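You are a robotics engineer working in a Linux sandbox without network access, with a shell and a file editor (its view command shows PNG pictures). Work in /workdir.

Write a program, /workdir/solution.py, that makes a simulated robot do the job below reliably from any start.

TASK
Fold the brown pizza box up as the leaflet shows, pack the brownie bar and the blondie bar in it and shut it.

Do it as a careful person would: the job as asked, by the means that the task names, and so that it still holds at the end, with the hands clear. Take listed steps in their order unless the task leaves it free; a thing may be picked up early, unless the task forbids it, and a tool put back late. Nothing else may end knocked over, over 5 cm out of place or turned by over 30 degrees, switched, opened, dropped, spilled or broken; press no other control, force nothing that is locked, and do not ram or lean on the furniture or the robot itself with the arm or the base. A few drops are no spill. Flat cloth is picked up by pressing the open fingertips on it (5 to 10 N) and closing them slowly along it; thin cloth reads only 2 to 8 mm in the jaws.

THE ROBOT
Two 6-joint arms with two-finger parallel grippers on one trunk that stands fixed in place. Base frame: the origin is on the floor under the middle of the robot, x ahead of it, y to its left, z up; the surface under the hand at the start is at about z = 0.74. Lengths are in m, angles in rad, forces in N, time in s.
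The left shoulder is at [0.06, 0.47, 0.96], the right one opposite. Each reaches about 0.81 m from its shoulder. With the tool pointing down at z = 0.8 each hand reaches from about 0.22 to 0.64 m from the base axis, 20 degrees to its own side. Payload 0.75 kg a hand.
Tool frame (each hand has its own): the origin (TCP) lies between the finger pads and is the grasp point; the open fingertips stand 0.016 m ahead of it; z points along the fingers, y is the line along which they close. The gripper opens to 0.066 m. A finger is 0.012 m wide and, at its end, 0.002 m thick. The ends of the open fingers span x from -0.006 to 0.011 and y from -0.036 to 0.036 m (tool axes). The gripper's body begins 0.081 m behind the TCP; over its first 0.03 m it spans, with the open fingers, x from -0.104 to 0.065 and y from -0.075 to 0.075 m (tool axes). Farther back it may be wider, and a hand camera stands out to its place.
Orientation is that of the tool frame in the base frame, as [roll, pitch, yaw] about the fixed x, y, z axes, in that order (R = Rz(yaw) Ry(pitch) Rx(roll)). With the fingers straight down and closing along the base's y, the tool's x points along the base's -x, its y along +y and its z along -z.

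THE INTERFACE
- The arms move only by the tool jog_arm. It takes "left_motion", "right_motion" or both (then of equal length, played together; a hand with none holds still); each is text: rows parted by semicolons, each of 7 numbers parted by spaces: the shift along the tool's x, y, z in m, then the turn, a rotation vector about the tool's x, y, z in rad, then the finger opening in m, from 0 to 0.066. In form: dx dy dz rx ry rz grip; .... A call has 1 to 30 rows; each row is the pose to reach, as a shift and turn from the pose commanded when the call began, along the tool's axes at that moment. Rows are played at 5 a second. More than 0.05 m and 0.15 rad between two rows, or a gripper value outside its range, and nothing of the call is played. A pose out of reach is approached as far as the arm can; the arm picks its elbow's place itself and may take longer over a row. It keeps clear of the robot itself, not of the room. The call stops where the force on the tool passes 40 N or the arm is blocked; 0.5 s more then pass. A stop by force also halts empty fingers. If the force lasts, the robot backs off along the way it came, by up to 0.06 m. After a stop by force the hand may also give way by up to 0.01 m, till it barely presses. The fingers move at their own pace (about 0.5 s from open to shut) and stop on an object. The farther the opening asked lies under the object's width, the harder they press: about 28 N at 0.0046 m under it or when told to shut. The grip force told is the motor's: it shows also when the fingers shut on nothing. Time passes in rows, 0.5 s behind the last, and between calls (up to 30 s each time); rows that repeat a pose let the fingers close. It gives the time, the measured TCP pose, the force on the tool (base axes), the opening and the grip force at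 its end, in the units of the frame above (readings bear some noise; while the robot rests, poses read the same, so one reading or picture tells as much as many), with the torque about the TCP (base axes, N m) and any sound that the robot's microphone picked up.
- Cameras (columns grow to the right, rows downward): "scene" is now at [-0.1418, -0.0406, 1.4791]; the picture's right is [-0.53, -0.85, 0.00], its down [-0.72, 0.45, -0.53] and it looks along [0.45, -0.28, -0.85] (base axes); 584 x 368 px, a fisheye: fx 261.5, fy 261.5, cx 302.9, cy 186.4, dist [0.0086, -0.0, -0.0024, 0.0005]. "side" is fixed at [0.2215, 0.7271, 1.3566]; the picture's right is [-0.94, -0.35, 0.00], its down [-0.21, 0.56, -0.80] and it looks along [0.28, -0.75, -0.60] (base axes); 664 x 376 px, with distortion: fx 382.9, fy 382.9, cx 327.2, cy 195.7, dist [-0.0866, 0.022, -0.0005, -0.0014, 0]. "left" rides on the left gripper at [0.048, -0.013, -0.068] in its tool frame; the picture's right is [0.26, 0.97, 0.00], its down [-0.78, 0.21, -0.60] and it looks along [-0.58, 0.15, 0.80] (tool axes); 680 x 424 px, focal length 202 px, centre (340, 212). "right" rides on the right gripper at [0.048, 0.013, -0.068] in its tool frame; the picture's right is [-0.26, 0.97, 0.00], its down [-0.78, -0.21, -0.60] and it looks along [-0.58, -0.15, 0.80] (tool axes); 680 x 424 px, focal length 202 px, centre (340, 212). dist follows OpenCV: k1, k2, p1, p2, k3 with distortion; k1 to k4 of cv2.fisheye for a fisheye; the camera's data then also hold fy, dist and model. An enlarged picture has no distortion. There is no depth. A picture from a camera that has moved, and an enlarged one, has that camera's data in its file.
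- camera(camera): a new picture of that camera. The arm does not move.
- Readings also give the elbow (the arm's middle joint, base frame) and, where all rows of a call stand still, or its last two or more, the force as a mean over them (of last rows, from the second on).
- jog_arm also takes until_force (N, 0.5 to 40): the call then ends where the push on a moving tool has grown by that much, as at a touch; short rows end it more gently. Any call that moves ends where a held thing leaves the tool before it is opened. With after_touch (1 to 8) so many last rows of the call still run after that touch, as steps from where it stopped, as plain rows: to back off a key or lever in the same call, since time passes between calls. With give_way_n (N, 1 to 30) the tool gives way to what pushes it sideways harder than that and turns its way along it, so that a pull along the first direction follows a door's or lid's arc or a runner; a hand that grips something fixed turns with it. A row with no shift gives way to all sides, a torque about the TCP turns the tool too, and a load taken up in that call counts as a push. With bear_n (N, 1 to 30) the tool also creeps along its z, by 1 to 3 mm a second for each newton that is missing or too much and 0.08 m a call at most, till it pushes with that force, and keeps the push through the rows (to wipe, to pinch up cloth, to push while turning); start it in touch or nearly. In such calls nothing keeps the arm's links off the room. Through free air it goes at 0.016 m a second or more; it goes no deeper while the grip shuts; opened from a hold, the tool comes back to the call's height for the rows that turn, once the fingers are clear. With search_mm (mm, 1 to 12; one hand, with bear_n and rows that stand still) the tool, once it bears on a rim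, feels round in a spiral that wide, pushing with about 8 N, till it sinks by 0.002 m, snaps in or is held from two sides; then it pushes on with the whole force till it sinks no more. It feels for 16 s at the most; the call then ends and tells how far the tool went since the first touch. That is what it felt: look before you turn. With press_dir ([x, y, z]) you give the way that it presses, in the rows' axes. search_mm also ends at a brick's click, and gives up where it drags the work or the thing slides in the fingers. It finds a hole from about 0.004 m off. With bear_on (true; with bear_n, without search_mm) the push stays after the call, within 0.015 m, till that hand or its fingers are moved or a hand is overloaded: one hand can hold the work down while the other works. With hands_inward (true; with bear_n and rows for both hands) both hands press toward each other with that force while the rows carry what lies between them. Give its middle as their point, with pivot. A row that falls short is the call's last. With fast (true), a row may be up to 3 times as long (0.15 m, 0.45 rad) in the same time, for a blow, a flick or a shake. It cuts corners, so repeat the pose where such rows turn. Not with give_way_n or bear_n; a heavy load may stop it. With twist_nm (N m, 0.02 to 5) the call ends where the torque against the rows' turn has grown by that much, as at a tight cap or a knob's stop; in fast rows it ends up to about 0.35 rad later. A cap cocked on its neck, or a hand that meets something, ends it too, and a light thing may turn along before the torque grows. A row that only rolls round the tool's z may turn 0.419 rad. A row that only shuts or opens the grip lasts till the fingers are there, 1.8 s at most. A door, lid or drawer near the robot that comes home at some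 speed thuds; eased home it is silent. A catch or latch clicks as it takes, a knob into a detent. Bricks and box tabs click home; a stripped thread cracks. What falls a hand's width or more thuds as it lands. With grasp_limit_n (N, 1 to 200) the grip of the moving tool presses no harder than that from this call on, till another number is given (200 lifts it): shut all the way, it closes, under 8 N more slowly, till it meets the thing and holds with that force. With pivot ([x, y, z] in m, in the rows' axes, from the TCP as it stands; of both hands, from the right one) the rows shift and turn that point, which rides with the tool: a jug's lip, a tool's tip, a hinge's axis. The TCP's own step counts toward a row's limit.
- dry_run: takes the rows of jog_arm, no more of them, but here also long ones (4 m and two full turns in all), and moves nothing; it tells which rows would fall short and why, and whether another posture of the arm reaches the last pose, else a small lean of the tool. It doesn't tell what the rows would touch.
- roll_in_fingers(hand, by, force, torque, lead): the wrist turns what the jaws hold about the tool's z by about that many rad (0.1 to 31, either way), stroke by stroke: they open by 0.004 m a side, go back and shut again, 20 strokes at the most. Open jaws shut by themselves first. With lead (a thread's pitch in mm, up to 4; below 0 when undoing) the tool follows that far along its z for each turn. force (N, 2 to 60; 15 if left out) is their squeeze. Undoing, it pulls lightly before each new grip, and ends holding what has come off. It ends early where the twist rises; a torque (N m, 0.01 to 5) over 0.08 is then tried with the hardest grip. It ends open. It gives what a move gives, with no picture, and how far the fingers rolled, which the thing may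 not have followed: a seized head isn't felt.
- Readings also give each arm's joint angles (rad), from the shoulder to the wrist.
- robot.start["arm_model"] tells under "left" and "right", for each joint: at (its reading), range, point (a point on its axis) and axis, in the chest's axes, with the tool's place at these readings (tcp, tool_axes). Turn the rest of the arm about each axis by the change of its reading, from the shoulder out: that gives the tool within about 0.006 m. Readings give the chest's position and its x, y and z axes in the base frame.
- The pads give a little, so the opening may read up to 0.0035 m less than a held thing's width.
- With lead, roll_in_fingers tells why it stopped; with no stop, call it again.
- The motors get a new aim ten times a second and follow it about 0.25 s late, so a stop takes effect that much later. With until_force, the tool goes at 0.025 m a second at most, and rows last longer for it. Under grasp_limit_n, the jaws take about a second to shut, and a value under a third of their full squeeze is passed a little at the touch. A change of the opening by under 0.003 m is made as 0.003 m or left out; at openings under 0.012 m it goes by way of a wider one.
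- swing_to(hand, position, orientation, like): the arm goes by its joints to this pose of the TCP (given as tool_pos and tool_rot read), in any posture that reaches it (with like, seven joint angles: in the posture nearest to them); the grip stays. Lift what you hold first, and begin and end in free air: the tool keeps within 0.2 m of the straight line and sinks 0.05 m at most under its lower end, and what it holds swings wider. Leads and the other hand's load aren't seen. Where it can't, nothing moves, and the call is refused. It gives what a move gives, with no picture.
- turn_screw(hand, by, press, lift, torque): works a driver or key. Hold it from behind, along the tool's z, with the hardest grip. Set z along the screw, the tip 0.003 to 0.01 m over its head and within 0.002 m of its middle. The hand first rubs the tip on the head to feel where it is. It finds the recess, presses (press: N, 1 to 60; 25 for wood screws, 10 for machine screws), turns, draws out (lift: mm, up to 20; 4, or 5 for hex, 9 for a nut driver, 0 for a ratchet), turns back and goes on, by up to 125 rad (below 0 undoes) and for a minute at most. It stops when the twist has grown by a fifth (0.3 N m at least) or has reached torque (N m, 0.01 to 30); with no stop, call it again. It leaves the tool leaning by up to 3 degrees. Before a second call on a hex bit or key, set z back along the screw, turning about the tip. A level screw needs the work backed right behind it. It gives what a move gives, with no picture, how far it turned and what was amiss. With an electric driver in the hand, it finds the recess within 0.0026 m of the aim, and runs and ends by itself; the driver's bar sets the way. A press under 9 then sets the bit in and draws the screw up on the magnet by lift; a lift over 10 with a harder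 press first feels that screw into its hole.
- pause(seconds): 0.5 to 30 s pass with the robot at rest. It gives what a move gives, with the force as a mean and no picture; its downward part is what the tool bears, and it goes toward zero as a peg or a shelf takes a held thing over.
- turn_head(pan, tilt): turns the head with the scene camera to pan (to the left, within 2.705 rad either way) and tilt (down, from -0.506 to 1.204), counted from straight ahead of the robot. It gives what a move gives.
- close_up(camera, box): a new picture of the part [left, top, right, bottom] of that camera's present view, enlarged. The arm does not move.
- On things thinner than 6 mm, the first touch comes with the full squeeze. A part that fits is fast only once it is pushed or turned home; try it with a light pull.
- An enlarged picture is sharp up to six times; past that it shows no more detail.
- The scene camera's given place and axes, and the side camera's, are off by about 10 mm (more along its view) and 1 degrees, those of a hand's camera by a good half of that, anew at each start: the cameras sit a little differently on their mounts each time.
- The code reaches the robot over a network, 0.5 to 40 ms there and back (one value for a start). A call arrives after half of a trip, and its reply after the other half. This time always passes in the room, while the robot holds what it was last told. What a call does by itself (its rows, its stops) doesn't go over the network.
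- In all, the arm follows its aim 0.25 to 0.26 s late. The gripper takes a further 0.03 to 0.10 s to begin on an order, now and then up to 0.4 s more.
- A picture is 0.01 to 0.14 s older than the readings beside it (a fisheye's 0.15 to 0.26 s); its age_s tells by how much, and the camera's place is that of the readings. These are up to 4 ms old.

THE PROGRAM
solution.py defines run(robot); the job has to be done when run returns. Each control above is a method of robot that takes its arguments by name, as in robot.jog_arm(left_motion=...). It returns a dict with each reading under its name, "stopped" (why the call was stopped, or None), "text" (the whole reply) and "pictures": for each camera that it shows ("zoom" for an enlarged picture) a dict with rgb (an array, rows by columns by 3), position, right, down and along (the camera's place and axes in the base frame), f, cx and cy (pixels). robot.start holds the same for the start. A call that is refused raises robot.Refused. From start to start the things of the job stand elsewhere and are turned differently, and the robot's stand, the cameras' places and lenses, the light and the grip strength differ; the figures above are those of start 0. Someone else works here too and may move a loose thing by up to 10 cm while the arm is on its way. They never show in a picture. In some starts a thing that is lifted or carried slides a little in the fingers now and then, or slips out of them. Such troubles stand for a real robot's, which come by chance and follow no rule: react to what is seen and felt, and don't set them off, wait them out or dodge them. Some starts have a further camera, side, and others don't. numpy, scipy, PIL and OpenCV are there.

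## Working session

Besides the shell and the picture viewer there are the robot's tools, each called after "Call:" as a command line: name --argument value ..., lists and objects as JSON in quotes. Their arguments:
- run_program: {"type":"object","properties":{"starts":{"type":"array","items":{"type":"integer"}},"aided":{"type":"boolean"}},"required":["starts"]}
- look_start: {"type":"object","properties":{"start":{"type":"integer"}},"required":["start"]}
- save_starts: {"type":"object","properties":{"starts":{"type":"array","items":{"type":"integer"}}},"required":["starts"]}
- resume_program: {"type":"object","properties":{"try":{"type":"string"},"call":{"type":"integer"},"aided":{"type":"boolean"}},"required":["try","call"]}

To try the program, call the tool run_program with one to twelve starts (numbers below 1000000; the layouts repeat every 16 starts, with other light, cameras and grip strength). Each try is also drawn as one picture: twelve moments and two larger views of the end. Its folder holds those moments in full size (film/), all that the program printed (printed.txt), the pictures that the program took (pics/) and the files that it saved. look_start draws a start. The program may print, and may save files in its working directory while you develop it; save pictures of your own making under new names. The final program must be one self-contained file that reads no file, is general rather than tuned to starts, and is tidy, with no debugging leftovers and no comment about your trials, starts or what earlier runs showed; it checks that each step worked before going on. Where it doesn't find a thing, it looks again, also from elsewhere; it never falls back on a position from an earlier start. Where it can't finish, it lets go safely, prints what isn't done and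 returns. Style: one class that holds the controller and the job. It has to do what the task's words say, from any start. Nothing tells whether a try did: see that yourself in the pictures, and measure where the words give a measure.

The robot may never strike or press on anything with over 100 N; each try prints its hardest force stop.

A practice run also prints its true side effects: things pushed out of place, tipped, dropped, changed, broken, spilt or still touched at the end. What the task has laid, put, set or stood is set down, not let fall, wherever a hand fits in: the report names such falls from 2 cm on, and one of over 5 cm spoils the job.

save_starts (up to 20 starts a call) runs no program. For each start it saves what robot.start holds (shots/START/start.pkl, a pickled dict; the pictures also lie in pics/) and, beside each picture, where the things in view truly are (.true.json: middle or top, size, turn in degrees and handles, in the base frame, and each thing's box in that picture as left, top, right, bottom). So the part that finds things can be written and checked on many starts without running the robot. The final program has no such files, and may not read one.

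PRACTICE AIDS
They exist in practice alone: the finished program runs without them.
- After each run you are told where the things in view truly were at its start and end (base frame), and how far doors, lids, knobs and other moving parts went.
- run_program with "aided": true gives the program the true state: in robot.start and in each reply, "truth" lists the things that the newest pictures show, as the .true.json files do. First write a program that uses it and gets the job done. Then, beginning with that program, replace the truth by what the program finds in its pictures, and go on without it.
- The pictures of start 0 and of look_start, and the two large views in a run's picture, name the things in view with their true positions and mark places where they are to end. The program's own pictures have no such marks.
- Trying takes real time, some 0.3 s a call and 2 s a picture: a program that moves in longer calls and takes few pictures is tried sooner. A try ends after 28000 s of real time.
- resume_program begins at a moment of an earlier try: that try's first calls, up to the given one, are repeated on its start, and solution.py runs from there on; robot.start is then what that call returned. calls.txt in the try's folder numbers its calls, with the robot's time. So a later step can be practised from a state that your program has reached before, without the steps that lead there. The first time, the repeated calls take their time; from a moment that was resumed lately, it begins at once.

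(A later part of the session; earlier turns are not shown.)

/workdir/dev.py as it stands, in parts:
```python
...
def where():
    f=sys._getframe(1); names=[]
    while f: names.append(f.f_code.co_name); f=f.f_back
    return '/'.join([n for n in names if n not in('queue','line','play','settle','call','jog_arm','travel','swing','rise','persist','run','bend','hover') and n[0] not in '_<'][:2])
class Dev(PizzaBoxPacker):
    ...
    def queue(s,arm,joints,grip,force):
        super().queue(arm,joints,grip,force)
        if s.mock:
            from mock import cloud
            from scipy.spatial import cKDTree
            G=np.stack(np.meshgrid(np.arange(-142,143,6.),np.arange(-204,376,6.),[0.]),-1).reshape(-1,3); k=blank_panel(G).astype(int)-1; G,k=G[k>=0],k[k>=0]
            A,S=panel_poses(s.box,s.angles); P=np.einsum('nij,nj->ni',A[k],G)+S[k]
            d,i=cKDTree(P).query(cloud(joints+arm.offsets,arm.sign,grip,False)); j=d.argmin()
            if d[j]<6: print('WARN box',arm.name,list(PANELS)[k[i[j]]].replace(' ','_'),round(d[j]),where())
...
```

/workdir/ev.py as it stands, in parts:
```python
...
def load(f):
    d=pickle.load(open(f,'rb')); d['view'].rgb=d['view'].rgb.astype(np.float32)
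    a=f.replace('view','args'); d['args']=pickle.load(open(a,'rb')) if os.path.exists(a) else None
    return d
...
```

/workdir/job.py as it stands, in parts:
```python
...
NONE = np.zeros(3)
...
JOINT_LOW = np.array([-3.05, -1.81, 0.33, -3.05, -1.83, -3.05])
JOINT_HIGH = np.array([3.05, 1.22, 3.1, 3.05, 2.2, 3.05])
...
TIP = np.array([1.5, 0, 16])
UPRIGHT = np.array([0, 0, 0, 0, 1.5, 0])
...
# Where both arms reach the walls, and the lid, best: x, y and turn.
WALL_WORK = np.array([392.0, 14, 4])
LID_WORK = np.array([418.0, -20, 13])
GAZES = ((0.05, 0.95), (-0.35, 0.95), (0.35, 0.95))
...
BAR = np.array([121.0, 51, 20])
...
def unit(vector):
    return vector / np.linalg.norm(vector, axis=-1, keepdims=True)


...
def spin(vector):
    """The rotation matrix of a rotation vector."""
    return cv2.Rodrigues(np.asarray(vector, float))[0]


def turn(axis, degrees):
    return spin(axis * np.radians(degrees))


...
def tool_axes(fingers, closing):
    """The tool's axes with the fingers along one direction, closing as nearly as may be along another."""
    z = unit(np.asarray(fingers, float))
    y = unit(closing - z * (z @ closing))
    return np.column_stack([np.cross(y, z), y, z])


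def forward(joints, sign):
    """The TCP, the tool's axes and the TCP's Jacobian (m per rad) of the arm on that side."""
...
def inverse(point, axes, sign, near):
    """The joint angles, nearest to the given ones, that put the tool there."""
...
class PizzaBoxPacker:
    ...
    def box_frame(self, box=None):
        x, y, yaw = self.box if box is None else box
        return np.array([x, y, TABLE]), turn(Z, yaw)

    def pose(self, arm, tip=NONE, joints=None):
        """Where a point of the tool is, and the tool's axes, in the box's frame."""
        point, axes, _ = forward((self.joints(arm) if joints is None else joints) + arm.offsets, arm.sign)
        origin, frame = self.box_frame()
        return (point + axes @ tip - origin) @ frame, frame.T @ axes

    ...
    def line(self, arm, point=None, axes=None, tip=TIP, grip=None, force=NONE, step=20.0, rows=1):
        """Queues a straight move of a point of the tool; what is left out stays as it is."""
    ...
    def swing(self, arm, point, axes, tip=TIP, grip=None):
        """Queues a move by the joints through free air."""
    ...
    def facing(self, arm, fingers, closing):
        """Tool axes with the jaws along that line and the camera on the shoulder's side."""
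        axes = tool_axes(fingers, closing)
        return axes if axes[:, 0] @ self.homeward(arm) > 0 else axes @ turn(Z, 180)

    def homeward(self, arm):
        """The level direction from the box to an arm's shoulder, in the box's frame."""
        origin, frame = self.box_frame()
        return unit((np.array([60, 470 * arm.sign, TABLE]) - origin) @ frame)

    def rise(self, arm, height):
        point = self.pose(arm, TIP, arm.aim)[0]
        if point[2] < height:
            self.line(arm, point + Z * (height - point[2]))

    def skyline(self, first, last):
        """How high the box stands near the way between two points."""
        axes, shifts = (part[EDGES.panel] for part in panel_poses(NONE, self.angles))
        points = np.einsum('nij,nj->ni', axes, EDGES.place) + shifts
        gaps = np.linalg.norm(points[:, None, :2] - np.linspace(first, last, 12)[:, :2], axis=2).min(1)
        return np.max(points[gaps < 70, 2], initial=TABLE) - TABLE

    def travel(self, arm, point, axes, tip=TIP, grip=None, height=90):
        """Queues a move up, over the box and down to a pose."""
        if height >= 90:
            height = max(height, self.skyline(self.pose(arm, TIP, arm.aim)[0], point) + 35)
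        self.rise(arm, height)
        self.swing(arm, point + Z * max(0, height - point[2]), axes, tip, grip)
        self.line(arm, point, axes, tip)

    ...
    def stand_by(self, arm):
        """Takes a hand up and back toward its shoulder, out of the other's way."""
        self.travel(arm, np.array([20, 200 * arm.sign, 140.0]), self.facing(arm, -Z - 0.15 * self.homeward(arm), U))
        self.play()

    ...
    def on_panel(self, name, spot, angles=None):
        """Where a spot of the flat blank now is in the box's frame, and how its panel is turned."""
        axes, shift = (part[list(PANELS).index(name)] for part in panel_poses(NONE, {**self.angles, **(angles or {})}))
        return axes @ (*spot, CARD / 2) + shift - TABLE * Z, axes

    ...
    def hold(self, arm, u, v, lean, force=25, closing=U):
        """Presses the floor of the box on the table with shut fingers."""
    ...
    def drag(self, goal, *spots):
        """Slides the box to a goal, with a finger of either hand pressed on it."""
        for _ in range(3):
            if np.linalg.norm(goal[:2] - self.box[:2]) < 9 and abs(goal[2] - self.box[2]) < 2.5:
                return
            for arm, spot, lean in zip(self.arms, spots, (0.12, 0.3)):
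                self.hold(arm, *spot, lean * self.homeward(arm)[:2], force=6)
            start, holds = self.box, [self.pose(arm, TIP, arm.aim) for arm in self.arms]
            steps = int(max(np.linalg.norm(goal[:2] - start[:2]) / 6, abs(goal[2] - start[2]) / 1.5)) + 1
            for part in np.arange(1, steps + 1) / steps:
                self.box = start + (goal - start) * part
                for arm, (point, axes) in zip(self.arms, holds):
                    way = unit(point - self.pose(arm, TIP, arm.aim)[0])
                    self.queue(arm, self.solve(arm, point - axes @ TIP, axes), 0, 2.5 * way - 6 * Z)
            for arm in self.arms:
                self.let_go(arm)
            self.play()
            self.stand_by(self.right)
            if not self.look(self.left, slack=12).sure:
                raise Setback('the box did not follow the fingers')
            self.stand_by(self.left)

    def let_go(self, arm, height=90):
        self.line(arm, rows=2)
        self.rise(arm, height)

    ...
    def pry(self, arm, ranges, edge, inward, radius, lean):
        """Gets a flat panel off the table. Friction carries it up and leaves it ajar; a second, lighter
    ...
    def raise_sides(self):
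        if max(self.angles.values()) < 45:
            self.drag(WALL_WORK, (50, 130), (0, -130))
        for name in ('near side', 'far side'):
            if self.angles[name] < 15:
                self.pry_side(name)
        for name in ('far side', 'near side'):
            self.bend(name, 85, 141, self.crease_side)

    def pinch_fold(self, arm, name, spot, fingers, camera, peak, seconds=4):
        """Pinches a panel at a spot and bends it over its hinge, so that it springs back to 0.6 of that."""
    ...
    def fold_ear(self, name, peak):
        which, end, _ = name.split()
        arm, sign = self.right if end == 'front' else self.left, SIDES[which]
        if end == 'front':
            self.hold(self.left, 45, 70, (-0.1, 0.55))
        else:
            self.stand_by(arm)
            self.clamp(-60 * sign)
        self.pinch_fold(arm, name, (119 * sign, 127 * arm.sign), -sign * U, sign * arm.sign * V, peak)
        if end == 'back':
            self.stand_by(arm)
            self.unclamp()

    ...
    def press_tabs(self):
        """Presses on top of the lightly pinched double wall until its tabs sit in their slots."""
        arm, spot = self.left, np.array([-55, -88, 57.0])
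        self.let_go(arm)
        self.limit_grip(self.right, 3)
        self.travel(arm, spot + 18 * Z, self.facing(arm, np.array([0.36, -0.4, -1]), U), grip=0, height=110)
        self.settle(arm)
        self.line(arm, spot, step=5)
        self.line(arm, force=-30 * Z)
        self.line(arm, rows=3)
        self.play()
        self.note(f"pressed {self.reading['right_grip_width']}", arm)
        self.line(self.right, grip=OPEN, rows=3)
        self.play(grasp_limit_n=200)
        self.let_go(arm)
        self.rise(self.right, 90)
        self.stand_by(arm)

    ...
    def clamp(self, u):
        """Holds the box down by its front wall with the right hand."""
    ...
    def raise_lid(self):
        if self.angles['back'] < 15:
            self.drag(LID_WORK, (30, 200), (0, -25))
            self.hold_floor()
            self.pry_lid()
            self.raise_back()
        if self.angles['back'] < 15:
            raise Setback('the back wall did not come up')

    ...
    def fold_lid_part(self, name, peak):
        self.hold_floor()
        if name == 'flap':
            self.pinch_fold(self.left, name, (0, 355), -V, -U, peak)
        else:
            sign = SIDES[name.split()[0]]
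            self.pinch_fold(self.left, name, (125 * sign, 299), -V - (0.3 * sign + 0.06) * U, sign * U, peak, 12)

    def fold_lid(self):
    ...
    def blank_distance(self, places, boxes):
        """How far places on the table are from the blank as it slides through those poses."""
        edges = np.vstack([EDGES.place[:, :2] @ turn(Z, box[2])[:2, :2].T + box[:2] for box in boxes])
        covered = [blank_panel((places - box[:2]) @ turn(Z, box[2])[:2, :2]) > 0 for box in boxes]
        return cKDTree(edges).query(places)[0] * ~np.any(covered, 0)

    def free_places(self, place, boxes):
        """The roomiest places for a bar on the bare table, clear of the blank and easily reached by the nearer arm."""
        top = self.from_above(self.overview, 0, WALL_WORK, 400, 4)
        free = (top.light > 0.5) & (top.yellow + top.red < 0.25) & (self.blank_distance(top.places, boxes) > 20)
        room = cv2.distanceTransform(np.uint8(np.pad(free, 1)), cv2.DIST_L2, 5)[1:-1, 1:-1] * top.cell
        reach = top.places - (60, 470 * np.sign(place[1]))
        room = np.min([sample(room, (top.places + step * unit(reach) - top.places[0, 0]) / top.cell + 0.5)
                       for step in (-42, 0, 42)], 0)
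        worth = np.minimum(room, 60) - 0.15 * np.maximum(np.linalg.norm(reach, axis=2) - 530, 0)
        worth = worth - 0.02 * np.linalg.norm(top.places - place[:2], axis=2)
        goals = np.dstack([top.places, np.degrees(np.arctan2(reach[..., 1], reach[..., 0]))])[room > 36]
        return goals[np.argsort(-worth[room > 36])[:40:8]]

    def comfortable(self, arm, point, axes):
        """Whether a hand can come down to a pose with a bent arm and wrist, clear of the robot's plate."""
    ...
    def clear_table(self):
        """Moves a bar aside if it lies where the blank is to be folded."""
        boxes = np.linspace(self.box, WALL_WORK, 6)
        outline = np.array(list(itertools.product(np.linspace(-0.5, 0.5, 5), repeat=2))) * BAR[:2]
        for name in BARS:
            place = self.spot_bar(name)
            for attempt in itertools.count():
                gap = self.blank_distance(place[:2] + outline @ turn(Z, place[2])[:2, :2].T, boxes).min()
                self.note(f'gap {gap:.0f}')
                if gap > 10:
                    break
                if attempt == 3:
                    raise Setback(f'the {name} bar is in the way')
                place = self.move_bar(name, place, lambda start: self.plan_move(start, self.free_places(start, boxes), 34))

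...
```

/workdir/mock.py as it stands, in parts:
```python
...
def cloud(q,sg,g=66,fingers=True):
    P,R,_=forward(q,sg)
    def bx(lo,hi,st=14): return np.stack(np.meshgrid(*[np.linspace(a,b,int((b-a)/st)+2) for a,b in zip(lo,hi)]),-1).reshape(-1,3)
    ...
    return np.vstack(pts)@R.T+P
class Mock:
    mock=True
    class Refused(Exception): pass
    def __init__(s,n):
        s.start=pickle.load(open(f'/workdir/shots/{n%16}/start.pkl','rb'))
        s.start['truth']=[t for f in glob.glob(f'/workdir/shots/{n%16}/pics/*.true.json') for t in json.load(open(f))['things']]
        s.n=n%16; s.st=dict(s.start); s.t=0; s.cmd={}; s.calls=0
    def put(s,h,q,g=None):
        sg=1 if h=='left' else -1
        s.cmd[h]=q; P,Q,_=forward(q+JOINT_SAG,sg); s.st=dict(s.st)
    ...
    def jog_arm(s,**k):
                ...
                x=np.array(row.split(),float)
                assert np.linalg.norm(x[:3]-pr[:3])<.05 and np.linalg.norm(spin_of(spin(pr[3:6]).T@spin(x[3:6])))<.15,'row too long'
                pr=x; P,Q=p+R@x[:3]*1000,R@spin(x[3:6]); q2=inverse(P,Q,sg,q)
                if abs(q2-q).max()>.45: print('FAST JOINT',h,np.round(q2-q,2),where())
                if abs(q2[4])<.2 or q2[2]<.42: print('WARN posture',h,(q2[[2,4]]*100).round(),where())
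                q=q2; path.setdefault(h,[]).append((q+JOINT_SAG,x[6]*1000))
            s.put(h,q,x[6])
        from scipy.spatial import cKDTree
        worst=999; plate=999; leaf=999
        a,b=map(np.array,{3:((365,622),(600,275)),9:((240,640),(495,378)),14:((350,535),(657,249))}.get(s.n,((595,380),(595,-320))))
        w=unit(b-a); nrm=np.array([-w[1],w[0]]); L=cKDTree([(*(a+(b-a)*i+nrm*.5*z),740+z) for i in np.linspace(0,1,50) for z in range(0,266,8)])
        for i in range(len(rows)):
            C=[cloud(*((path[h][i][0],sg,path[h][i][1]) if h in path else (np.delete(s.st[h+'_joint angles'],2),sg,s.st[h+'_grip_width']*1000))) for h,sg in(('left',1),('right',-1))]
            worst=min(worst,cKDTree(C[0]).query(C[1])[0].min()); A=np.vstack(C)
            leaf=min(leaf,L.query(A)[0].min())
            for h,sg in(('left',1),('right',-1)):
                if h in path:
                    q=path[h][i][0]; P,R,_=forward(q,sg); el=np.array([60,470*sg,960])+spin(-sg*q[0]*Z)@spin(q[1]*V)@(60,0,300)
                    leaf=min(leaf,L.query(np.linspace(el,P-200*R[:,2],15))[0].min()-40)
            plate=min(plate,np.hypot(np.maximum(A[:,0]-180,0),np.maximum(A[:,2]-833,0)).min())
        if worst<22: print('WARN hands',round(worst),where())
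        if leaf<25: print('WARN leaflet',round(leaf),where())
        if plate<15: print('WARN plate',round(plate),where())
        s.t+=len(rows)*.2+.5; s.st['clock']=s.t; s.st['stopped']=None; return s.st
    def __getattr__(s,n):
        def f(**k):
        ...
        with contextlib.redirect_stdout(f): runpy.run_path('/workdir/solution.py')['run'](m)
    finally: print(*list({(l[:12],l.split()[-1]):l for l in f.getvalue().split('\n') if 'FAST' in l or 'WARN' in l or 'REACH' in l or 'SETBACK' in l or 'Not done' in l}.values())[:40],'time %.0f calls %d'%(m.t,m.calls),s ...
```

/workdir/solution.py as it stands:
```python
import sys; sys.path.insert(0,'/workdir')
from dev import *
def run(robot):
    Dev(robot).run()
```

```bash
cd /workdir && python3 - <<'EOF'
s=open('mock.py').read()
i=s.index("        worst=999; plate=999"); j=s.index("        s.t+=len(rows)")
s=s[:i]+'''        a,b=map(np.array,{3:((365,622),(600,275)),9:((240,640),(495,378)),14:((350,535),(657,249))}.get(s.n,((595,380),(595,-320))))
        w=unit(b-a); nrm=np.array([-w[1],w[0]]); L=cKDTree([(*(a+(b-a)*i+nrm*.5*z),740+z) for i in np.linspace(0,1,50) for z in range(0,266,8)])
        def warn(kind,d,limit,i,extra=''):
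            key=kind+' '+where()
            if d<limit and d<W.get(key,(999,))[0]: W[key]=(d,f'call {s.calls} row {i}',*[forward(Q[k][0],1-2*k)[0].round() for k in(0,1)],extra)
        for i in range(len(rows)):
            Q=[path[h][i] if h in path else (np.delete(s.st[h+'_joint angles'],2),s.st[h+'_grip_width']*1000) for h in('left','right')]
            C=[cloud(q,1-2*k,g) for k,(q,g) in enumerate(Q)]
            d,j=cKDTree(C[0]).query(C[1]); m=d.argmin(); F=[forward(Q[k][0],1-2*k) for k in(0,1)]
            warn('hands',d[m],22,i,[((P-F[k][0])@F[k][1]).round() for k,P in enumerate((C[0][j[m]],C[1][m]))])
            for k,A in enumerate(C):
                d=np.hypot(np.maximum(A[:,0]-180,0),np.maximum(A[:,2]-833,0)); warn('plate',d.min(),15,i,((A[d.argmin()]-F[k][0])@F[k][1]).round())
                d=L.query(A)[0]; warn('leaflet',d.min(),25,i,((A[d.argmin()]-F[k][0])@F[k][1]).round())
                q=Q[k][0]; sg=1-2*k; el=np.array([60,470*sg,960])+spin(-sg*q[0]*Z)@spin(q[1]*V)@(60,0,300)
                warn('leaflet-arm',L.query(np.linspace(el,F[k][0]-200*F[k][1][:,2],15))[0].min()-40,25,i)
'''+s[j:]
s=s.replace("class Mock:","W={}\nclass Mock:")
s=s.replace("'time %.0f calls %d'%(m.t,m.calls),sep='\\n')","*[' '.join(map(str,(k,round(v[0]),*v[1:]))).replace('array','').replace(' ','',0) for k,v in W.items()],'time %.0f calls %d'%(m.t,m.calls),sep='\\n')")
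open('mock.py','w').write(s)
EOF
python3 mock.py 4 2>&1 | tr -s ' ' & python3 mock.py 9 2>&1 | tr -s ' ' > tmp/m9.txt; wait; echo; cat tmp/m9.txt
```

```text
FAST JOINT left [-0. -0. -0. -0.4 -0. 0.5] pinch_fold/fold_lid_part
WARN posture left [259. 19.] pinch_fold/fold_lid_part
WARN moved brownie [408.6 20.9 13. ] 240
WARN moved blondie [424.7 -49.2 13. ] 264
WARN box right flap 3 tuck_flap/shut
plate warn/catch 0 call 53 row 5 [437. 103. 723.] [266. 79. 761.] [-37. 75. -74.]
hands warn/pry 3 call 55 row 4 [417. 92. 719.] [368. 52. 781.] [([-104., -22., -121.]), ([-12., -75., -81.])]
plate warn/pry 0 call 56 row 9 [431. 100. 722.] [267. 78. 761.] [-37. 75. -74.]
plate warn/hold 12 call 61 row 9 [393. 213. 905.] [295. 25. 707.] [ -35. 75. -135.]
hands warn/press_tabs 7 call 132 row 6 [388. 7. 868.] [460. -72. 789.] [([-26., 29., -44.]), ([ 35., 75., -135.])]
hands warn/stand_by 5 call 136 row 9 [375. 0. 888.] [460. -72. 866.] [([-35., 61., -81.]), ([ 35., 75., -121.])]
hands warn/pinch_fold 10 call 148 row 2 [327. 74. 795.] [453. -73. 785.] [([-104., -0., -81.]), ([ 35., 75., -94.])]
time 633 calls 293

WARN moved brownie [ 600. -178. 28.4] 53
FAST JOINT left [-0. -0. -0. -0.4 -0. 0.5] pinch_fold/fold_lid_part
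WARN posture left [259. 19.] pinch_fold/fold_lid_part
WARN moved brownie [408.6 20.9 13. ] 288
WARN posture left [ 41. 147.] pick_bar/move_bar
WARN moved blondie [424.7 -49.2 13. ] 312
WARN box right flap 3 tuck_flap/shut
plate warn/pry 1 call 104 row 11 [436. 112. 711.] [266. 77. 761.] [-37. 75. -74.]
plate warn/catch 10 call 101 row 6 [442. 115. 712.] [275. 82. 761.] [-39. 78. -80.]
hands warn/pry 8 call 103 row 8 [422. 103. 709.] [371. 53. 809.] [([-104., -22., -81.]), ([ 14., -52., -20.])]
plate warn/hold 12 call 109 row 10 [396. 217. 905.] [295. 25. 707.] [ -35. 75. -135.]
hands warn/press_tabs 7 call 180 row 6 [388. 7. 868.] [460. -72. 789.] [([-26., 29., -44.]), ([ 35., 75., -135.])]
hands warn/stand_by 5 call 184 row 9 [375. 0. 888.] [460. -72. 866.] [([-35., 61., -81.]), ([ 35., 75., -122.])]
hands warn/pinch_fold 10 call 196 row 2 [327. 74. 795.] [453. -73. 785.] [([-104., -0., -81.]), ([ 35., 75., -95.])]
leaflet warn/pinch_fold 2 call 250 row 15 [489. 318. 904.] [408. -65. 719.] [ 35. -75. -121.]
leaflet-arm warn/pinch_fold -3 call 250 row 16 [489. 318. 888.] [408. -65. 719.] 
time 707 calls 341
```

```bash
cd /workdir && python3 - <<'EOF'
s=open('dev.py').read()
s=s.replace("        super().queue(arm,joints,grip,force)\n        if s.mock:","        super().queue(arm,joints,grip,NONE if s.mock else force); arm.force=force\n        if s.mock and not s.__dict__.get('quick'):")
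s=s.replace("'rise','persist'","'rise','warn','persist'")
open('dev.py','w').write(s)
EOF
cat > t16.py <<'EOF'
from dev import *
import mock,io,contextlib,job
def leaf(n):
    a,b=map(np.array,{9:((240,640),(495,378)),14:((350,535),(657,249))}[n]); w=unit(b-a); nrm=np.array([-w[1],w[0]])
    return [(*(a+(b-a)*i+nrm*.5*z),740+z) for i in np.linspace(0,1,50) for z in range(0,266,8)]
L=cKDTree(leaf(9)+leaf(14))
J=Dev(mock.Mock(4)); J.quick=True; arm=J.left
for box in ((418,-20,13),(425,-35,13),(425,-35,16),(415,-35,10),(420,-45,12)):
  J.box=np.array(box,float)
  for sign,gs in ((1,(.36,.3,.24,.18)),(-1,(.18,.24,.3,.36))):
    o=[]
    for g in gs:
        res=[]
        for back,lid in ((30,12),(26,6)):
            J.angles.update(back=back,lid=lid); name='far wing' if sign>0 else 'near wing'
            fingers=-V-g*sign*U; jaws=tool_axes(fingers,np.cross(fingers,sign*U)); near=UPRIGHT
            for ang,bk in [(0,50)]+[(a,0) for a in range(0,155,14)]+[(92,60)]:
                p,A=J.on_panel(name,(125*sign,299),{name:ang}); A=A@jaws; p=p-bk*A[:,2]-A@TIP; o_,F=J.box_frame()
                q=near=inverse(o_+F@p,F@A,1,near); C=mock.cloud(q,1,36); P,R,_=forward(q,1); el=np.array([60,470,960])+spin(-q[0]*Z)@spin(q[1]*V)@(60,0,300)
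                res.append((min(L.query(C)[0].min(),L.query(np.linspace(el,P-200*R[:,2],15))[0].min()-40),abs(q[4])*100,100*min((q-JOINT_LOW).min(),(JOINT_HIGH-q).min())))
        o.append(f'{g}:{np.min(res,0).round().astype(int)}')
    print(box,sign,*o)
EOF
python3 t16.py
```

```text
(418, -20, 13) 1 0.36:[-23  29  13] 0.3:[-14  37  16] 0.24:[-3 45 18] 0.18:[ 3 53 20]
(418, -20, 13) -1 0.18:[156  17   8] 0.24:[153   7   5] 0.3:[151   3   4] 0.36:[149  12   3]
(425, -35, 13) 1 0.36:[-18  27  10] 0.3:[-9 35 13] 0.24:[ 1 43 15] 0.18:[ 3 51 17]
(425, -35, 13) -1 0.18:[161  16  -5] 0.24:[158   6  10] 0.3:[156   4   9] 0.36:[153  13   8]
(425, -35, 16) 1 0.36:[-4 20 13] 0.3:[ 3 28 15] 0.24:[ 6 36 17] 0.18:[14 44 19]
(425, -35, 16) -1 0.18:[177   7  10] 0.24:[174   6  10] 0.3:[171  14  10] 0.36:[168   8   4]
(415, -35, 10) 1 0.36:[-26  33  10] 0.3:[-16  40  12] 0.24:[-7 48 14] 0.18:[ 2 56 17]
(415, -35, 10) -1 0.18:[152  23  14] 0.24:[150  14  11] 0.3:[148   4  -4] 0.36:[146   5  -9]
(420, -45, 12) 1 0.36:[-14  27   9] 0.3:[-4 35 11] 0.24:[ 3 43 14] 0.18:[ 5 51 16]
(420, -45, 12) -1 0.18:[165  16  -5] 0.24:[163   6  12] 0.3:[160   3  11] 0.36:[158  12  10]
```

```bash
cd /workdir && sed -i 's/for back,lid in ((30,12),(26,6)):/for back,lid in eval(sys.argv[1]):/; s/for box in .*/for box in ((418,-20,13),(410,-20,8),(405,-10,6),(399,8,4)):/' t16.py && for a in "((35,14),)" "((37,20),)" "((40,27),)" "((42,34),)"; do echo $a; python3 t16.py "$a"; done
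```

```text
((35,14),)
(418, -20, 13) 1 0.36:[39 33 -7] 0.3:[47 38 -5] 0.24:[55 44 -4] 0.18:[63 51 -3]
(418, -20, 13) -1 0.18:[217   9  30] 0.24:[213   1  27] 0.3:[210  11  -6] 0.36:[207  20  -2]
(410, -20, 8) 1 0.36:[39 40 -7] 0.3:[39 46 -6] 0.24:[43 53 -4] 0.18:[49 60 -2]
(410, -20, 8) -1 0.18:[201  25  38] 0.24:[198  16  35] 0.3:[195   7  32] 0.36:[193   7  29]
(405, -10, 6) 1 0.36:[34 43 -6] 0.3:[34 50 -4] 0.24:[35 57 -2] 0.18:[40 64  0]
(405, -10, 6) -1 0.18:[189  33  43] 0.24:[187  24  40] 0.3:[185  16  37] 0.36:[182   9  34]
(399, 8, 4) 1 0.36:[21 48 -3] 0.3:[23 55 -1] 0.24:[22 62  1] 0.18:[26 70  3]
(399, 8, 4) -1 0.18:[174  43  43] 0.24:[172  33  39] 0.3:[170  24  36] 0.36:[168  16  33]
((37,20),)
(418, -20, 13) 1 0.36:[74 52 -7] 0.3:[80 54 -8] 0.24:[87 57 -9] 0.18:[96 61 -8]
(418, -20, 13) -1 0.18:[242  30  -6] 0.24:[239  28  -6] 0.3:[237  30  -6] 0.36:[234  34  -6]
(410, -20, 8) 1 0.36:[77 54 -9] 0.3:[81 57 -8] 0.24:[84 62 -6] 0.18:[89 67 -5]
(410, -20, 8) -1 0.18:[229  33   5] 0.24:[227  27   4] 0.3:[224  24   3] 0.36:[222  24   3]
(405, -10, 6) 1 0.36:[69 55 -6] 0.3:[76 59 -4] 0.24:[78 64 -3] 0.18:[81 69 -1]
(405, -10, 6) -1 0.18:[219  36  12] 0.24:[217  29  10] 0.3:[214  24   9] 0.36:[212  21   8]
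(399, 8, 4) 1 0.36:[57 56 -1] 0.3:[64 61 -2] 0.24:[66 67 -3] 0.18:[68 73 -4]
(399, 8, 4) -1 0.18:[205  42  20] 0.24:[203  34  18] 0.3:[201  27  17] 0.36:[198  21  15]
((40,27),)
(418, -20, 13) 1 0.36:[127  80  -1] 0.3:[131  80   0] 0.24:[137  81  -1] 0.18:[143  83  -2]
(418, -20, 13) -1 0.18:[272  60  -6] 0.24:[270  60  -6] 0.3:[267  60  -7] 0.36:[265  62  -7]
(410, -20, 8) 1 0.36:[121  79  -4] 0.3:[129  80  -6] 0.24:[135  83  -7] 0.18:[139  86  -8]
(410, -20, 8) -1 0.18:[262  59  -8] 0.24:[261  57  -8] 0.3:[259  55  -8] 0.36:[258  55  -8]
(405, -10, 6) 1 0.36:[115  78  -8] 0.3:[122  80  -9] 0.24:[128  83  -7] 0.18:[132  86  -6]
(405, -10, 6) -1 0.18:[253  59  -4] 0.24:[251  56  -4] 0.3:[250  54  -5] 0.36:[249  53  -5]
(399, 8, 4) 1 0.36:[103  76  -4] 0.3:[111  79  -3] 0.24:[117  82  -1] 0.18:[120  86   0]
(399, 8, 4) -1 0.18:[239  60  -6] 0.24:[237  55  -6] 0.3:[236  52  -6] 0.36:[234  50  -6]
((42,34),)
(418, -20, 13) 1 0.36:[159 105 -12] 0.3:[163 105  -3] 0.24:[168 106  -4] 0.18:[172 107  -5]
(418, -20, 13) -1 0.18:[300  86  -2] 0.24:[298  86  -3] 0.3:[296  85  -3] 0.36:[294  86  -3]
(410, -20, 8) 1 0.36:[156 103 -12] 0.3:[160 104 -12] 0.24:[164 106  -7] 0.18:[169 108  -6]
(410, -20, 8) -1 0.18:[294  84  -8] 0.24:[292  82  -8] 0.3:[291  81  -8] 0.36:[289  80  -8]
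(405, -10, 6) 1 0.36:[150 101 -12] 0.3:[154 102  -6] 0.24:[158 104  -3] 0.18:[162 106  -1]
(405, -10, 6) -1 0.18:[285  82  -4] 0.24:[283  80  -5] 0.3:[282  78  -5] 0.36:[280  77  -6]
(399, 8, 4) 1 0.36:[140  97 -12] 0.3:[144  99   1] 0.24:[148 102  -1] 0.18:[152 105  -2]
(399, 8, 4) -1 0.18:[271  81  -3] 0.24:[269  78  -3] 0.3:[268  76  -3] 0.36:[266  74  -3]
```

```bash
cd /workdir && cat > t17.py <<'EOF'
from dev import *
import mock
np.set_printoptions(precision=2)
print([j['range'] for j in pickle.load(open('shots/4/start.pkl','rb'))['arm_model']['left']['joints']])
J=Dev(mock.Mock(4)); J.quick=True; arm=J.left
for box in ((399,8,4),(410,-20,8)):
  J.box=np.array(box,float)
  for sign,g in ((1,.3),(-1,.24)):
    for back,lid in ((30,10),(35,14),(37,20),(40,27)):
            J.angles.update(back=back,lid=lid); name='far wing' if sign>0 else 'near wing'
            fingers=-V-g*sign*U; jaws=tool_axes(fingers,np.cross(fingers,sign*U)); near=UPRIGHT; Q=[]
            for ang,bk in [(0,50)]+[(a,0) for a in range(0,155,14)]:
                p,A=J.on_panel(name,(125*sign,299),{name:ang}); A=A@jaws; p=p-bk*A[:,2]-A@TIP; o_,F=J.box_frame()
                q=near=inverse(o_+F@p,F@A,1,near); Q.append(q)
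            Q=np.array(Q); print(box,sign,back+lid,'q4',Q[[0,1,6,-1],3],'q5',Q[[0,1,6,-1],4],'q6',np.unwrap(Q[:,5])[[0,1,6,-1]])
EOF
python3 t17.py
```

```text
Traceback (most recent call last):
  File "/workdir/t17.py", line 4, in <module>
    print([j['range'] for j in pickle.load(open('shots/4/start.pkl','rb'))['arm_model']['left']['joints']])
                               ~~~~~~~~~~~~~~~~~~~~~~~~~~~~~~~~~~~~~~~~~~~~~~~~~~~~~~~~~~~~~~~~^^^^^^^^^^
KeyError: 'joints'
```

```bash
cd /workdir && sed -i "s/^print(\[j.*/print(re.findall(r\"'range': [^]]*]\",str(pickle.load(open('shots\/4\/start.pkl','rb'))['arm_model']['left'])))/" t17.py && python3 t17.py
```

```text
["'range': [[-3.05433, 3.05433]"]
(399, 8, 4) 1 40 q4 [0.85 0.89 0.68 1.25] q5 [1.53 1.41 1.11 0.61] q6 [ 2.85  2.82  1.85 -0.14]
(399, 8, 4) 1 49 q4 [0.73 0.76 0.48 0.79] q5 [1.53 1.41 1.18 0.55] q6 [3.06 3.03 2.11 0.38]
(399, 8, 4) 1 57 q4 [0.61 0.63 0.33 0.39] q5 [1.58 1.44 1.28 0.61] q6 [-3.04 -3.07 -3.98 -5.47]
(399, 8, 4) 1 67 q4 [0.47 0.47 0.16 0.05] q5 [1.71 1.55 1.48 0.79] q6 [-2.81 -2.84 -3.8  -5.12]
(399, 8, 4) -1 40 q4 [1.41 1.91 0.98 0.98] q5 [0.74 0.63 0.6  1.03] q6 [-0.78 -1.17  1.05  2.24]
(399, 8, 4) -1 49 q4 [0.92 1.37 0.52 0.78] q5 [0.54 0.36 0.64 1.02] q6 [-0.04 -0.45  1.61  2.59]
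(399, 8, 4) -1 57 q4 [0.39 0.54 0.24 0.6 ] q5 [0.56 0.34 0.76 1.05] q6 [0.6  0.46 1.95 2.87]
(399, 8, 4) -1 67 q4 [0.01 0.01 0.04 0.4 ] q5 [0.74 0.55 0.97 1.16] q6 [1.05 1.05 2.2  3.17]
(410, -20, 8) 1 40 q4 [0.9  0.94 0.7  1.33] q5 [1.42 1.31 1.03 0.49] q6 [ 2.87  2.84  1.94 -0.09]
(410, -20, 8) 1 49 q4 [0.76 0.79 0.48 0.71] q5 [1.43 1.31 1.12 0.46] q6 [3.11 3.08 2.22 0.59]
(410, -20, 8) 1 57 q4 [0.63 0.65 0.32 0.28] q5 [1.49 1.36 1.25 0.57] q6 [-2.97 -3.   -3.87 -5.24]
(410, -20, 8) 1 67 q4 [ 0.48  0.49  0.16 -0.02] q5 [1.64 1.49 1.49 0.8 ] q6 [-2.72 -2.75 -3.69 -4.95]
(410, -20, 8) -1 40 q4 [1.77 2.38 0.97 1.07] q5 [0.44 0.49 0.45 0.92] q6 [-0.79 -1.34  1.26  2.31]
(410, -20, 8) -1 49 q4 [0.69 1.52 0.41 0.82] q5 [0.3  0.16 0.56 0.92] q6 [ 0.43 -0.39  1.88  2.7 ]
(410, -20, 8) -1 57 q4 [0.1  0.14 0.16 0.61] q5 [0.47 0.27 0.74 0.98] q6 [1.08 1.04 2.17 3.01]
(410, -20, 8) -1 67 q4 [-0.12 -0.14  0.01  0.4 ] q5 [0.73 0.57 0.99 1.12] q6 [1.32 1.33 2.35 3.31]
```

```bash
cd /workdir && python3 - <<'EOF'
s=open('t16.py').read()
i=s.index('for box in')
s=s[:i]+'''def ev(sign,g,a0,a1,lids=((30,12),(26,6))):
        res=[]
        for back,lid in lids:
            J.angles.update(back=back,lid=lid); name='far wing' if sign>0 else 'near wing'
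            fingers=-V-g*sign*U; jaws=tool_axes(fingers,np.cross(fingers,sign*U)); near=UPRIGHT
            for ang,bk in [(a0,45)]+[(a,0) for a in np.linspace(a0,a1,10)]+[(.6*a1,50)]:
                p,A=J.on_panel(name,(125*sign,299),{name:ang}); A=A@jaws; p=p-bk*A[:,2]-A@TIP; o_,F=J.box_frame()
                q=near=inverse(o_+F@p,F@A,1,near); C=mock.cloud(q,1,36); P,R,_=forward(q,1); el=np.array([60,470,960])+spin(-q[0]*Z)@spin(q[1]*V)@(60,0,300)
                res.append((min(L.query(C)[0].min(),L.query(np.linspace(el,P-200*R[:,2],15))[0].min()-40),abs(q[4])*100,100*min((q-JOINT_LOW).min(),(JOINT_HIGH-q).min())))
        return np.min(res,0).round().astype(int)
for box in ((418,-20,13),(410,-20,8),(410,-35,8),(405,-40,6),(415,-40,10)):
  J.box=np.array(box,float)
  print(box,'far1',*[f'{g}:{ev(1,g,0,110)}' for g in (0,-.15,-.3,-.45)],'far2',*[f'{g}:{ev(1,g,58,154)}' for g in (.36,.24)],'near',*[f'{g}:{ev(-1,g,0,154)}' for g in (.18,.24)], ev(-1,-.15,0,110), ev(-1,.24,58,154))
'''
open('t16.py','w').write(s)
EOF
python3 t16.py | tr -s ' '
```

```text
(418, -20, 13) far1 0:[20 79 30] -0.15:[40 68 41] -0.3:[32 53 42] -0.45:[24 43 33] far2 0.36:[56 29 68] 0.24:[53 45 73] near 0.18:[156 17 9] 0.24:[153 8 7] [162 63 32] [153 26 35]
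(410, -20, 8) far1 0:[ 3 88 28] -0.15:[22 76 39] -0.3:[17 61 48] -0.45:[10 49 39] far2 0.36:[42 39 72] 0.24:[38 54 74] near 0.18:[136 33 16] 0.24:[134 24 12] [136 74 42] [134 37 39]
(410, -35, 8) far1 0:[12 85 26] -0.15:[32 74 37] -0.3:[26 58 49] -0.45:[18 46 40] far2 0.36:[51 36 72] 0.24:[47 52 74] near 0.18:[146 29 17] 0.24:[144 20 14] [145 70 43] [144 35 42]
(405, -40, 6) far1 0:[ 9 88 25] -0.15:[28 76 36] -0.3:[25 60 51] -0.45:[20 48 42] far2 0.36:[53 39 69] 0.24:[46 54 71] near 0.18:[143 34 21] 0.24:[141 25 16] [139 73 47] [141 38 44]
(415, -40, 10) far1 0:[20 81 26] -0.15:[41 70 37] -0.3:[34 54 47] -0.45:[26 43 15] far2 0.36:[59 32 74] 0.24:[55 47 76] near 0.18:[155 23 16] 0.24:[153 14 1] [157 65 40] [153 30 41]
```

```bash
cd /workdir && cat > e.py <<'EOF'
"""edit helper: from e import *; rep(a,b); cut(first,last,new); done()"""
class S: s=open('/workdir/job.py').read()
def rep(a,b,n=1):
    assert S.s.count(a)==n,(S.s.count(a),a); S.s=S.s.replace(a,b)
def cut(first,last,new):
    i=S.s.index(first); j=S.s.index(last,i+1) if last else len(S.s); S.s=S.s[:i]+new+S.s[j:]
def done(): open('/workdir/job.py','w').write(S.s); compile(S.s,'job','exec')
EOF
python3 - <<'EOF'
from e import *
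rep("np.array([392.0, 14, 4])","np.array([399.0, 8, 4])")
rep("np.array([418.0, -20, 13])","np.array([415.0, -35, 10])")
rep("""            self.pinch_fold(self.left, name, (125 * sign, 299), -V - (0.3 * sign + 0.06) * U, sign * U, peak, 12)
""","""            if self.angles[name] < 35:
                self.pinch_fold(self.left, name, (122 * sign, 297), -V + 0.12 * sign * U, sign * U, 100, 0.5)
            if self.angles[name] > 35:
                self.pinch_fold(self.left, name, (125 * sign, 299), -V - (0.3 * sign + 0.04) * U, sign * U, peak, 12)
""")
rep("""        self.travel(arm, spot + 18 * Z, self.facing(arm, np.array([0.36, -0.4, -1]), U), grip=0, height=110)
""","""        self.travel(arm, aside, self.facing(arm, np.array([0.36, -0.4, -1]), U), grip=0)
        self.line(arm, spot + 18 * Z)
""")
rep("arm, spot = self.left, np.array([-55, -88, 57.0])","arm, spot, aside = self.left, np.array([-55, -88, 57.0]), np.array([-70, 30, 110.0])")
rep("""        self.let_go(arm)
        self.rise(self.right, 90)
        self.stand_by(arm)
""","""        self.let_go(arm, 75)
        self.line(arm, aside)
        self.stand_by(arm)
        self.rise(self.right, 90)
""")
rep("self.clamp(-60 * sign)","self.clamp(6 - 62 * sign)")
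done()
EOF
python3 mock.py 4 2>&1 | tr -s ' ' & python3 mock.py 9 2>&1 | tr -s ' ' > tmp/m9.txt; wait; echo; cat tmp/m9.txt;  python3 mock.py 3 2>&1 | tr -s ' ' & python3 mock.py 14 2>&1 | tr -s ' ' > tmp/m9.txt; wait; echo; cat tmp/m9.txt
```

```text
WARN moved brownie [407.7 6.4 10. ] 235
WARN moved blondie [420.2 -64.5 10. ] 259
WARN box right flap 4 tuck_flap/shut
plate catch/pry 5 call 53 row 7 [464. 78. 769.] [273. 74. 758.] [-39. 78. -80.]
plate pry/pry_side 7 call 56 row 9 [464. 78. 769.] [273. 73. 761.] [-39. 78. -80.]
hands pinch_fold/fold_ear 15 call 103 row 27 [443. 90. 761.] [466. -58. 792.] [([-104., 22., -81.]), ([ 35., 75., -95.])]
hands press_tabs/lock_front 18 call 129 row 0 [344. -77. 802.] [467. -79. 789.] [([-12., 75., -81.]), ([ 66., 28., -100.])]
hands stand_by/press_tabs 18 call 130 row 0 [344. -77. 802.] [467. -79. 789.] [([-12., 75., -81.]), ([ 66., 28., -100.])]
time 619 calls 288

WARN moved brownie [ 603. -180. 28.1] 53
WARN moved brownie [407.7 6.4 10. ] 286
WARN posture left [ 41. 147.] pick_bar/move_bar
WARN moved blondie [420.2 -64.5 10. ] 310
REACH left [-25.2 -18.1 265.7] [ 1.1 0.9 0.3 -0.3 1.6 1.2] 
SETBACK a pose is out of reach 
Not done (a pose is out of reach): packing the bars, shutting the lid
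plate pry/pry_side 8 call 104 row 10 [470. 90. 758.] [273. 72. 761.] [-39. 78. -80.]
hands pinch_fold/fold_ear 15 call 151 row 27 [443. 90. 761.] [466. -58. 792.] [([-104., 22., -81.]), ([ 35., 75., -95.])]
hands press_tabs/lock_front 18 call 177 row 0 [344. -77. 802.] [467. -79. 789.] [([-12., 75., -81.]), ([ 66., 28., -100.])]
hands stand_by/press_tabs 18 call 178 row 0 [344. -77. 802.] [467. -79. 789.] [([-12., 75., -81.]), ([ 66., 28., -100.])]
time 620 calls 310
WARN moved brownie [ 603. -212. 25.4] 53
SETBACK the blondie bar is out of reach 
Not done (the blondie bar is out of reach): finding the box, raising the side walls, folding the front ears in, locking the front wall, folding the back ears in, raising the back wall, folding the wings and the flap in, packing the bars, shutting the lid
time 195 calls 192

WARN moved brownie [ 603. -212. 25.4] 53
WARN moved brownie [407.7 6.4 10. ] 286
REACH left [215.9 165.4 232.9] [ 0.4 1. 0.2 0.4 1.7 -1.5] 
SETBACK a pose is out of reach 
Not done (a pose is out of reach): packing the bars, shutting the lid
plate hold/drag 7 call 59 row 11 [262. 306. 763.] [ 317. -330. 1012.] [ 35. -75. -81.]
plate drag/prepare 13 call 63 row 0 [278. 301. 762.] [401. 64. 777.] [ 35. -75. -81.]
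plate pry/pry_side 8 call 104 row 10 [470. 90. 758.] [273. 72. 761.] [-39. 78. -80.]
hands pinch_fold/fold_ear 15 call 151 row 27 [443. 90. 761.] [466. -58. 792.] [([-104., 22., -81.]), ([ 35., 75., -95.])]
hands press_tabs/lock_front 18 call 176 row 4 [344. -77. 802.] [467. -79. 789.] [([-12., 75., -81.]), ([ 66., 28., -100.])]
hands stand_by/press_tabs 18 call 178 row 0 [344. -77. 802.] [467. -79. 789.] [([-12., 75., -81.]), ([ 66., 28., -100.])]
time 661 calls 353
```

```bash
cd /workdir && python3 - <<'EOF'
from e import *
cut("    def rise(","    def skyline(",'''    def within_reach(self, arm, point, axes):
        """A place for the fingertips, drawn toward the shoulder as far as it takes to keep the elbow bent."""
        origin, frame = self.box_frame()
        for step in range(0, 200, 5):
            place = point + step * self.homeward(arm)
            if inverse(origin + frame @ (place - axes @ TIP), frame @ axes, arm.sign, UPRIGHT)[2] > 0.48:
                break
        return place

    def rise(self, arm, height):
        point, axes = self.pose(arm, TIP, arm.aim)
        for level in np.linspace(point[2], height, 1 + max(0, int(np.ceil((height - point[2]) / 40))))[1:]:
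            above = np.array([*point[:2], level])
            self.line(arm, self.within_reach(arm, above, axes) if level > 70 else above)

''')
rep("""        self.swing(arm, point + Z * max(0, height - point[2]), axes, tip, grip)
""","""        above = point + Z * max(0, height - point[2]) + axes @ (TIP - tip)
        self.swing(arm, self.within_reach(arm, above, axes), axes, grip=grip)
""")
rep("(50, 130), (0, -130))","(72, 120), (0, -130))",2)
rep("if gap > 10:","if gap > 5:")
rep("""        free = (top.light > 0.5) & (top.yellow + top.red < 0.25) & (self.blank_distance(top.places, boxes) > 20)
""","""        own = (abs((top.places - place[:2]) @ turn(Z, place[2])[:2, :2]) < BAR[:2] / 2 + 20).all(2)
        free = (own | (top.light > 0.5) & (top.yellow + top.red < 0.25)) & (self.blank_distance(top.places, boxes) > 20)
""")
done()
EOF
cat > mk.sh <<'EOF'
#!/bin/bash
cd /workdir; printf '%s\n' "$@" | xargs -P2 -I{} sh -c 'python3 mock.py {} 2>&1 | tr -s " " > tmp/m{}.txt'
for n in "$@"; do echo "== $n"; grep -v "fold_ear 1[0-9] \|press_tabs.* 1[0-9] \|pry.* [3-9] call\|pry.* 1[0-9] call\|right flap\|\[407.7\|\[420.2" tmp/m$n.txt; done
EOF
chmod +x mk.sh; ./mk.sh 3 9 14 15 6 7
```

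```text
== 3
WARN moved brownie [ 603. -212. 25.4] 53
WARN moved blondie [ 647. -220. 23.1] 310
time 726 calls 359
== 9
WARN moved brownie [ 603. -180. 28.1] 53
time 702 calls 339
== 14
WARN moved brownie [ 603. -212. 25.4] 53
time 705 calls 339
== 15
leaflet pick_bar/move_bar 1 call 241 row 13 [ 321. 334. 1015.] [ 635. -274. 852.] [ -6. -33. 10.]
leaflet grip_bar/pick_bar 1 call 248 row 1 [ 321. 334. 1015.] [ 653. -254. 786.] [-52. -11. -95.]
leaflet limit_grip/grip_bar 1 call 249 row 0 [ 321. 334. 1015.] [ 653. -254. 786.] [-52. -11. -94.]
leaflet move_bar/pack 1 call 252 row 4 [ 321. 334. 1015.] [ 631. -244. 826.] [-91. -0. -81.]
time 625 calls 288
== 6
plate hold/drag 1 call 41 row 14 [438. 106. 764.] [ 273. -109. 759.] [ 35. 75. -81.]
time 635 calls 293
== 7
time 625 calls 288
```

```bash
cd /workdir && python3 - <<'EOF'
from e import *
rep("""            for arm, spot, lean in zip(self.arms, spots, (0.12, 0.3)):
                self.hold(arm, *spot, lean * self.homeward(arm)[:2], force=6)
""","""            for arm, v in zip(self.arms, spots):
                for u, lean in itertools.product((0, 25, 50, 75), np.outer((0.15, 0.3, 0.45), self.homeward(arm))):
                    if self.comfortable(arm, np.array([u, v, 0]), self.facing(arm, -Z - lean, U)):
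                        break
                self.hold(arm, u, v, lean[:2], force=6)
""")
rep("(72, 120), (0, -130))","120, -130)",2)
rep("(30, 200), (0, -25))","200, -25)")
done()
EOF
./mk.sh 3 9 14 6 10 2 0 1 | grep -v moved
```

```text
== 3
WARN posture left [258. 16.] hold/drag
FAST JOINT left [-0. 0.1 0. 0.5 0.1 -0.5] hold/drag
WARN posture left [240. 20.] drag/prepare
plate hold/drag 4 call 59 row 15 [284. 304. 760.] [ 317. -330. 1012.] [ 35. -75. -94.]
time 727 calls 359
== 9
time 702 calls 339
== 14
FAST JOINT left [-0. 0.1 0. 0.6 0. -0.6] hold/drag
WARN posture left [267. 15.] hold/drag
WARN posture left [244. 20.] drag/prepare
plate hold/drag 4 call 59 row 15 [285. 319. 762.] [ 317. -330. 1012.] [ 35. -75. -94.]
time 706 calls 339
== 6
time 636 calls 293
== 10
time 635 calls 293
== 2
time 635 calls 293
== 0
leaflet grip_bar/pick_bar 23 call 252 row 4 [ 321. 334. 1015.] [ 527. -301. 746.] [-104. -22. -81.]
time 635 calls 293
== 1
time 632 calls 292
```

```bash
cd /workdir && python3 - <<'EOF'
from e import *
rep("120, -130)","85, -130)",2)
rep("np.outer((0.15, 0.3, 0.45), self.homeward(arm))","np.outer((0.3, 0.45, 0.12), self.homeward(arm))")
done()
EOF
./mk.sh 3 9 14 6 5 11 12 13 8 7 | grep -v moved
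```

```text
== 3
time 726 calls 359
== 9
time 701 calls 339
== 14
time 705 calls 339
== 6
time 636 calls 293
== 5
time 635 calls 293
== 11
leaflet pick_bar/move_bar 25 call 248 row 2 [ 321. 334. 1015.] [ 539. -331. 774.] [-104. -22. -81.]
leaflet grip_bar/pick_bar 13 call 251 row 4 [ 321. 334. 1015.] [ 538. -331. 746.] [-104. -22. -81.]
time 633 calls 292
== 12
leaflet pick_bar/move_bar 14 call 244 row 2 [ 321. 334. 1015.] [ 563. -333. 778.] [-3. 36. 16.]
leaflet grip_bar/pick_bar 3 call 247 row 4 [ 321. 334. 1015.] [ 563. -333. 750.] [-15. 49. -14.]
leaflet limit_grip/grip_bar 14 call 249 row 0 [ 321. 334. 1015.] [ 564. -316. 778.] [-3. 36. 16.]
time 624 calls 288
== 13
leaflet grip_bar/pick_bar 20 call 251 row 0 [ 321. 334. 1015.] [ 557. -317. 782.] [-104. 22. -81.]
leaflet limit_grip/grip_bar 20 call 252 row 0 [ 321. 334. 1015.] [ 557. -317. 782.] [-104. 22. -81.]
time 627 calls 291
== 8
leaflet pick_bar/move_bar 9 call 249 row 2 [ 321. 334. 1015.] [ 560. -348. 773.] [-104. -22. -81.]
leaflet grip_bar/pick_bar 3 call 253 row 0 [ 321. 334. 1015.] [ 567. -340. 764.] [-104. -22. -81.]
leaflet limit_grip/grip_bar 7 call 254 row 0 [ 321. 334. 1015.] [ 574. -331. 783.] [-104. -22. -81.]
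leaflet move_bar/pack 18 call 257 row 0 [ 321. 334. 1015.] [ 568. -346. 797.] [-104. -22. -81.]
time 634 calls 293
== 7
time 625 calls 288
```

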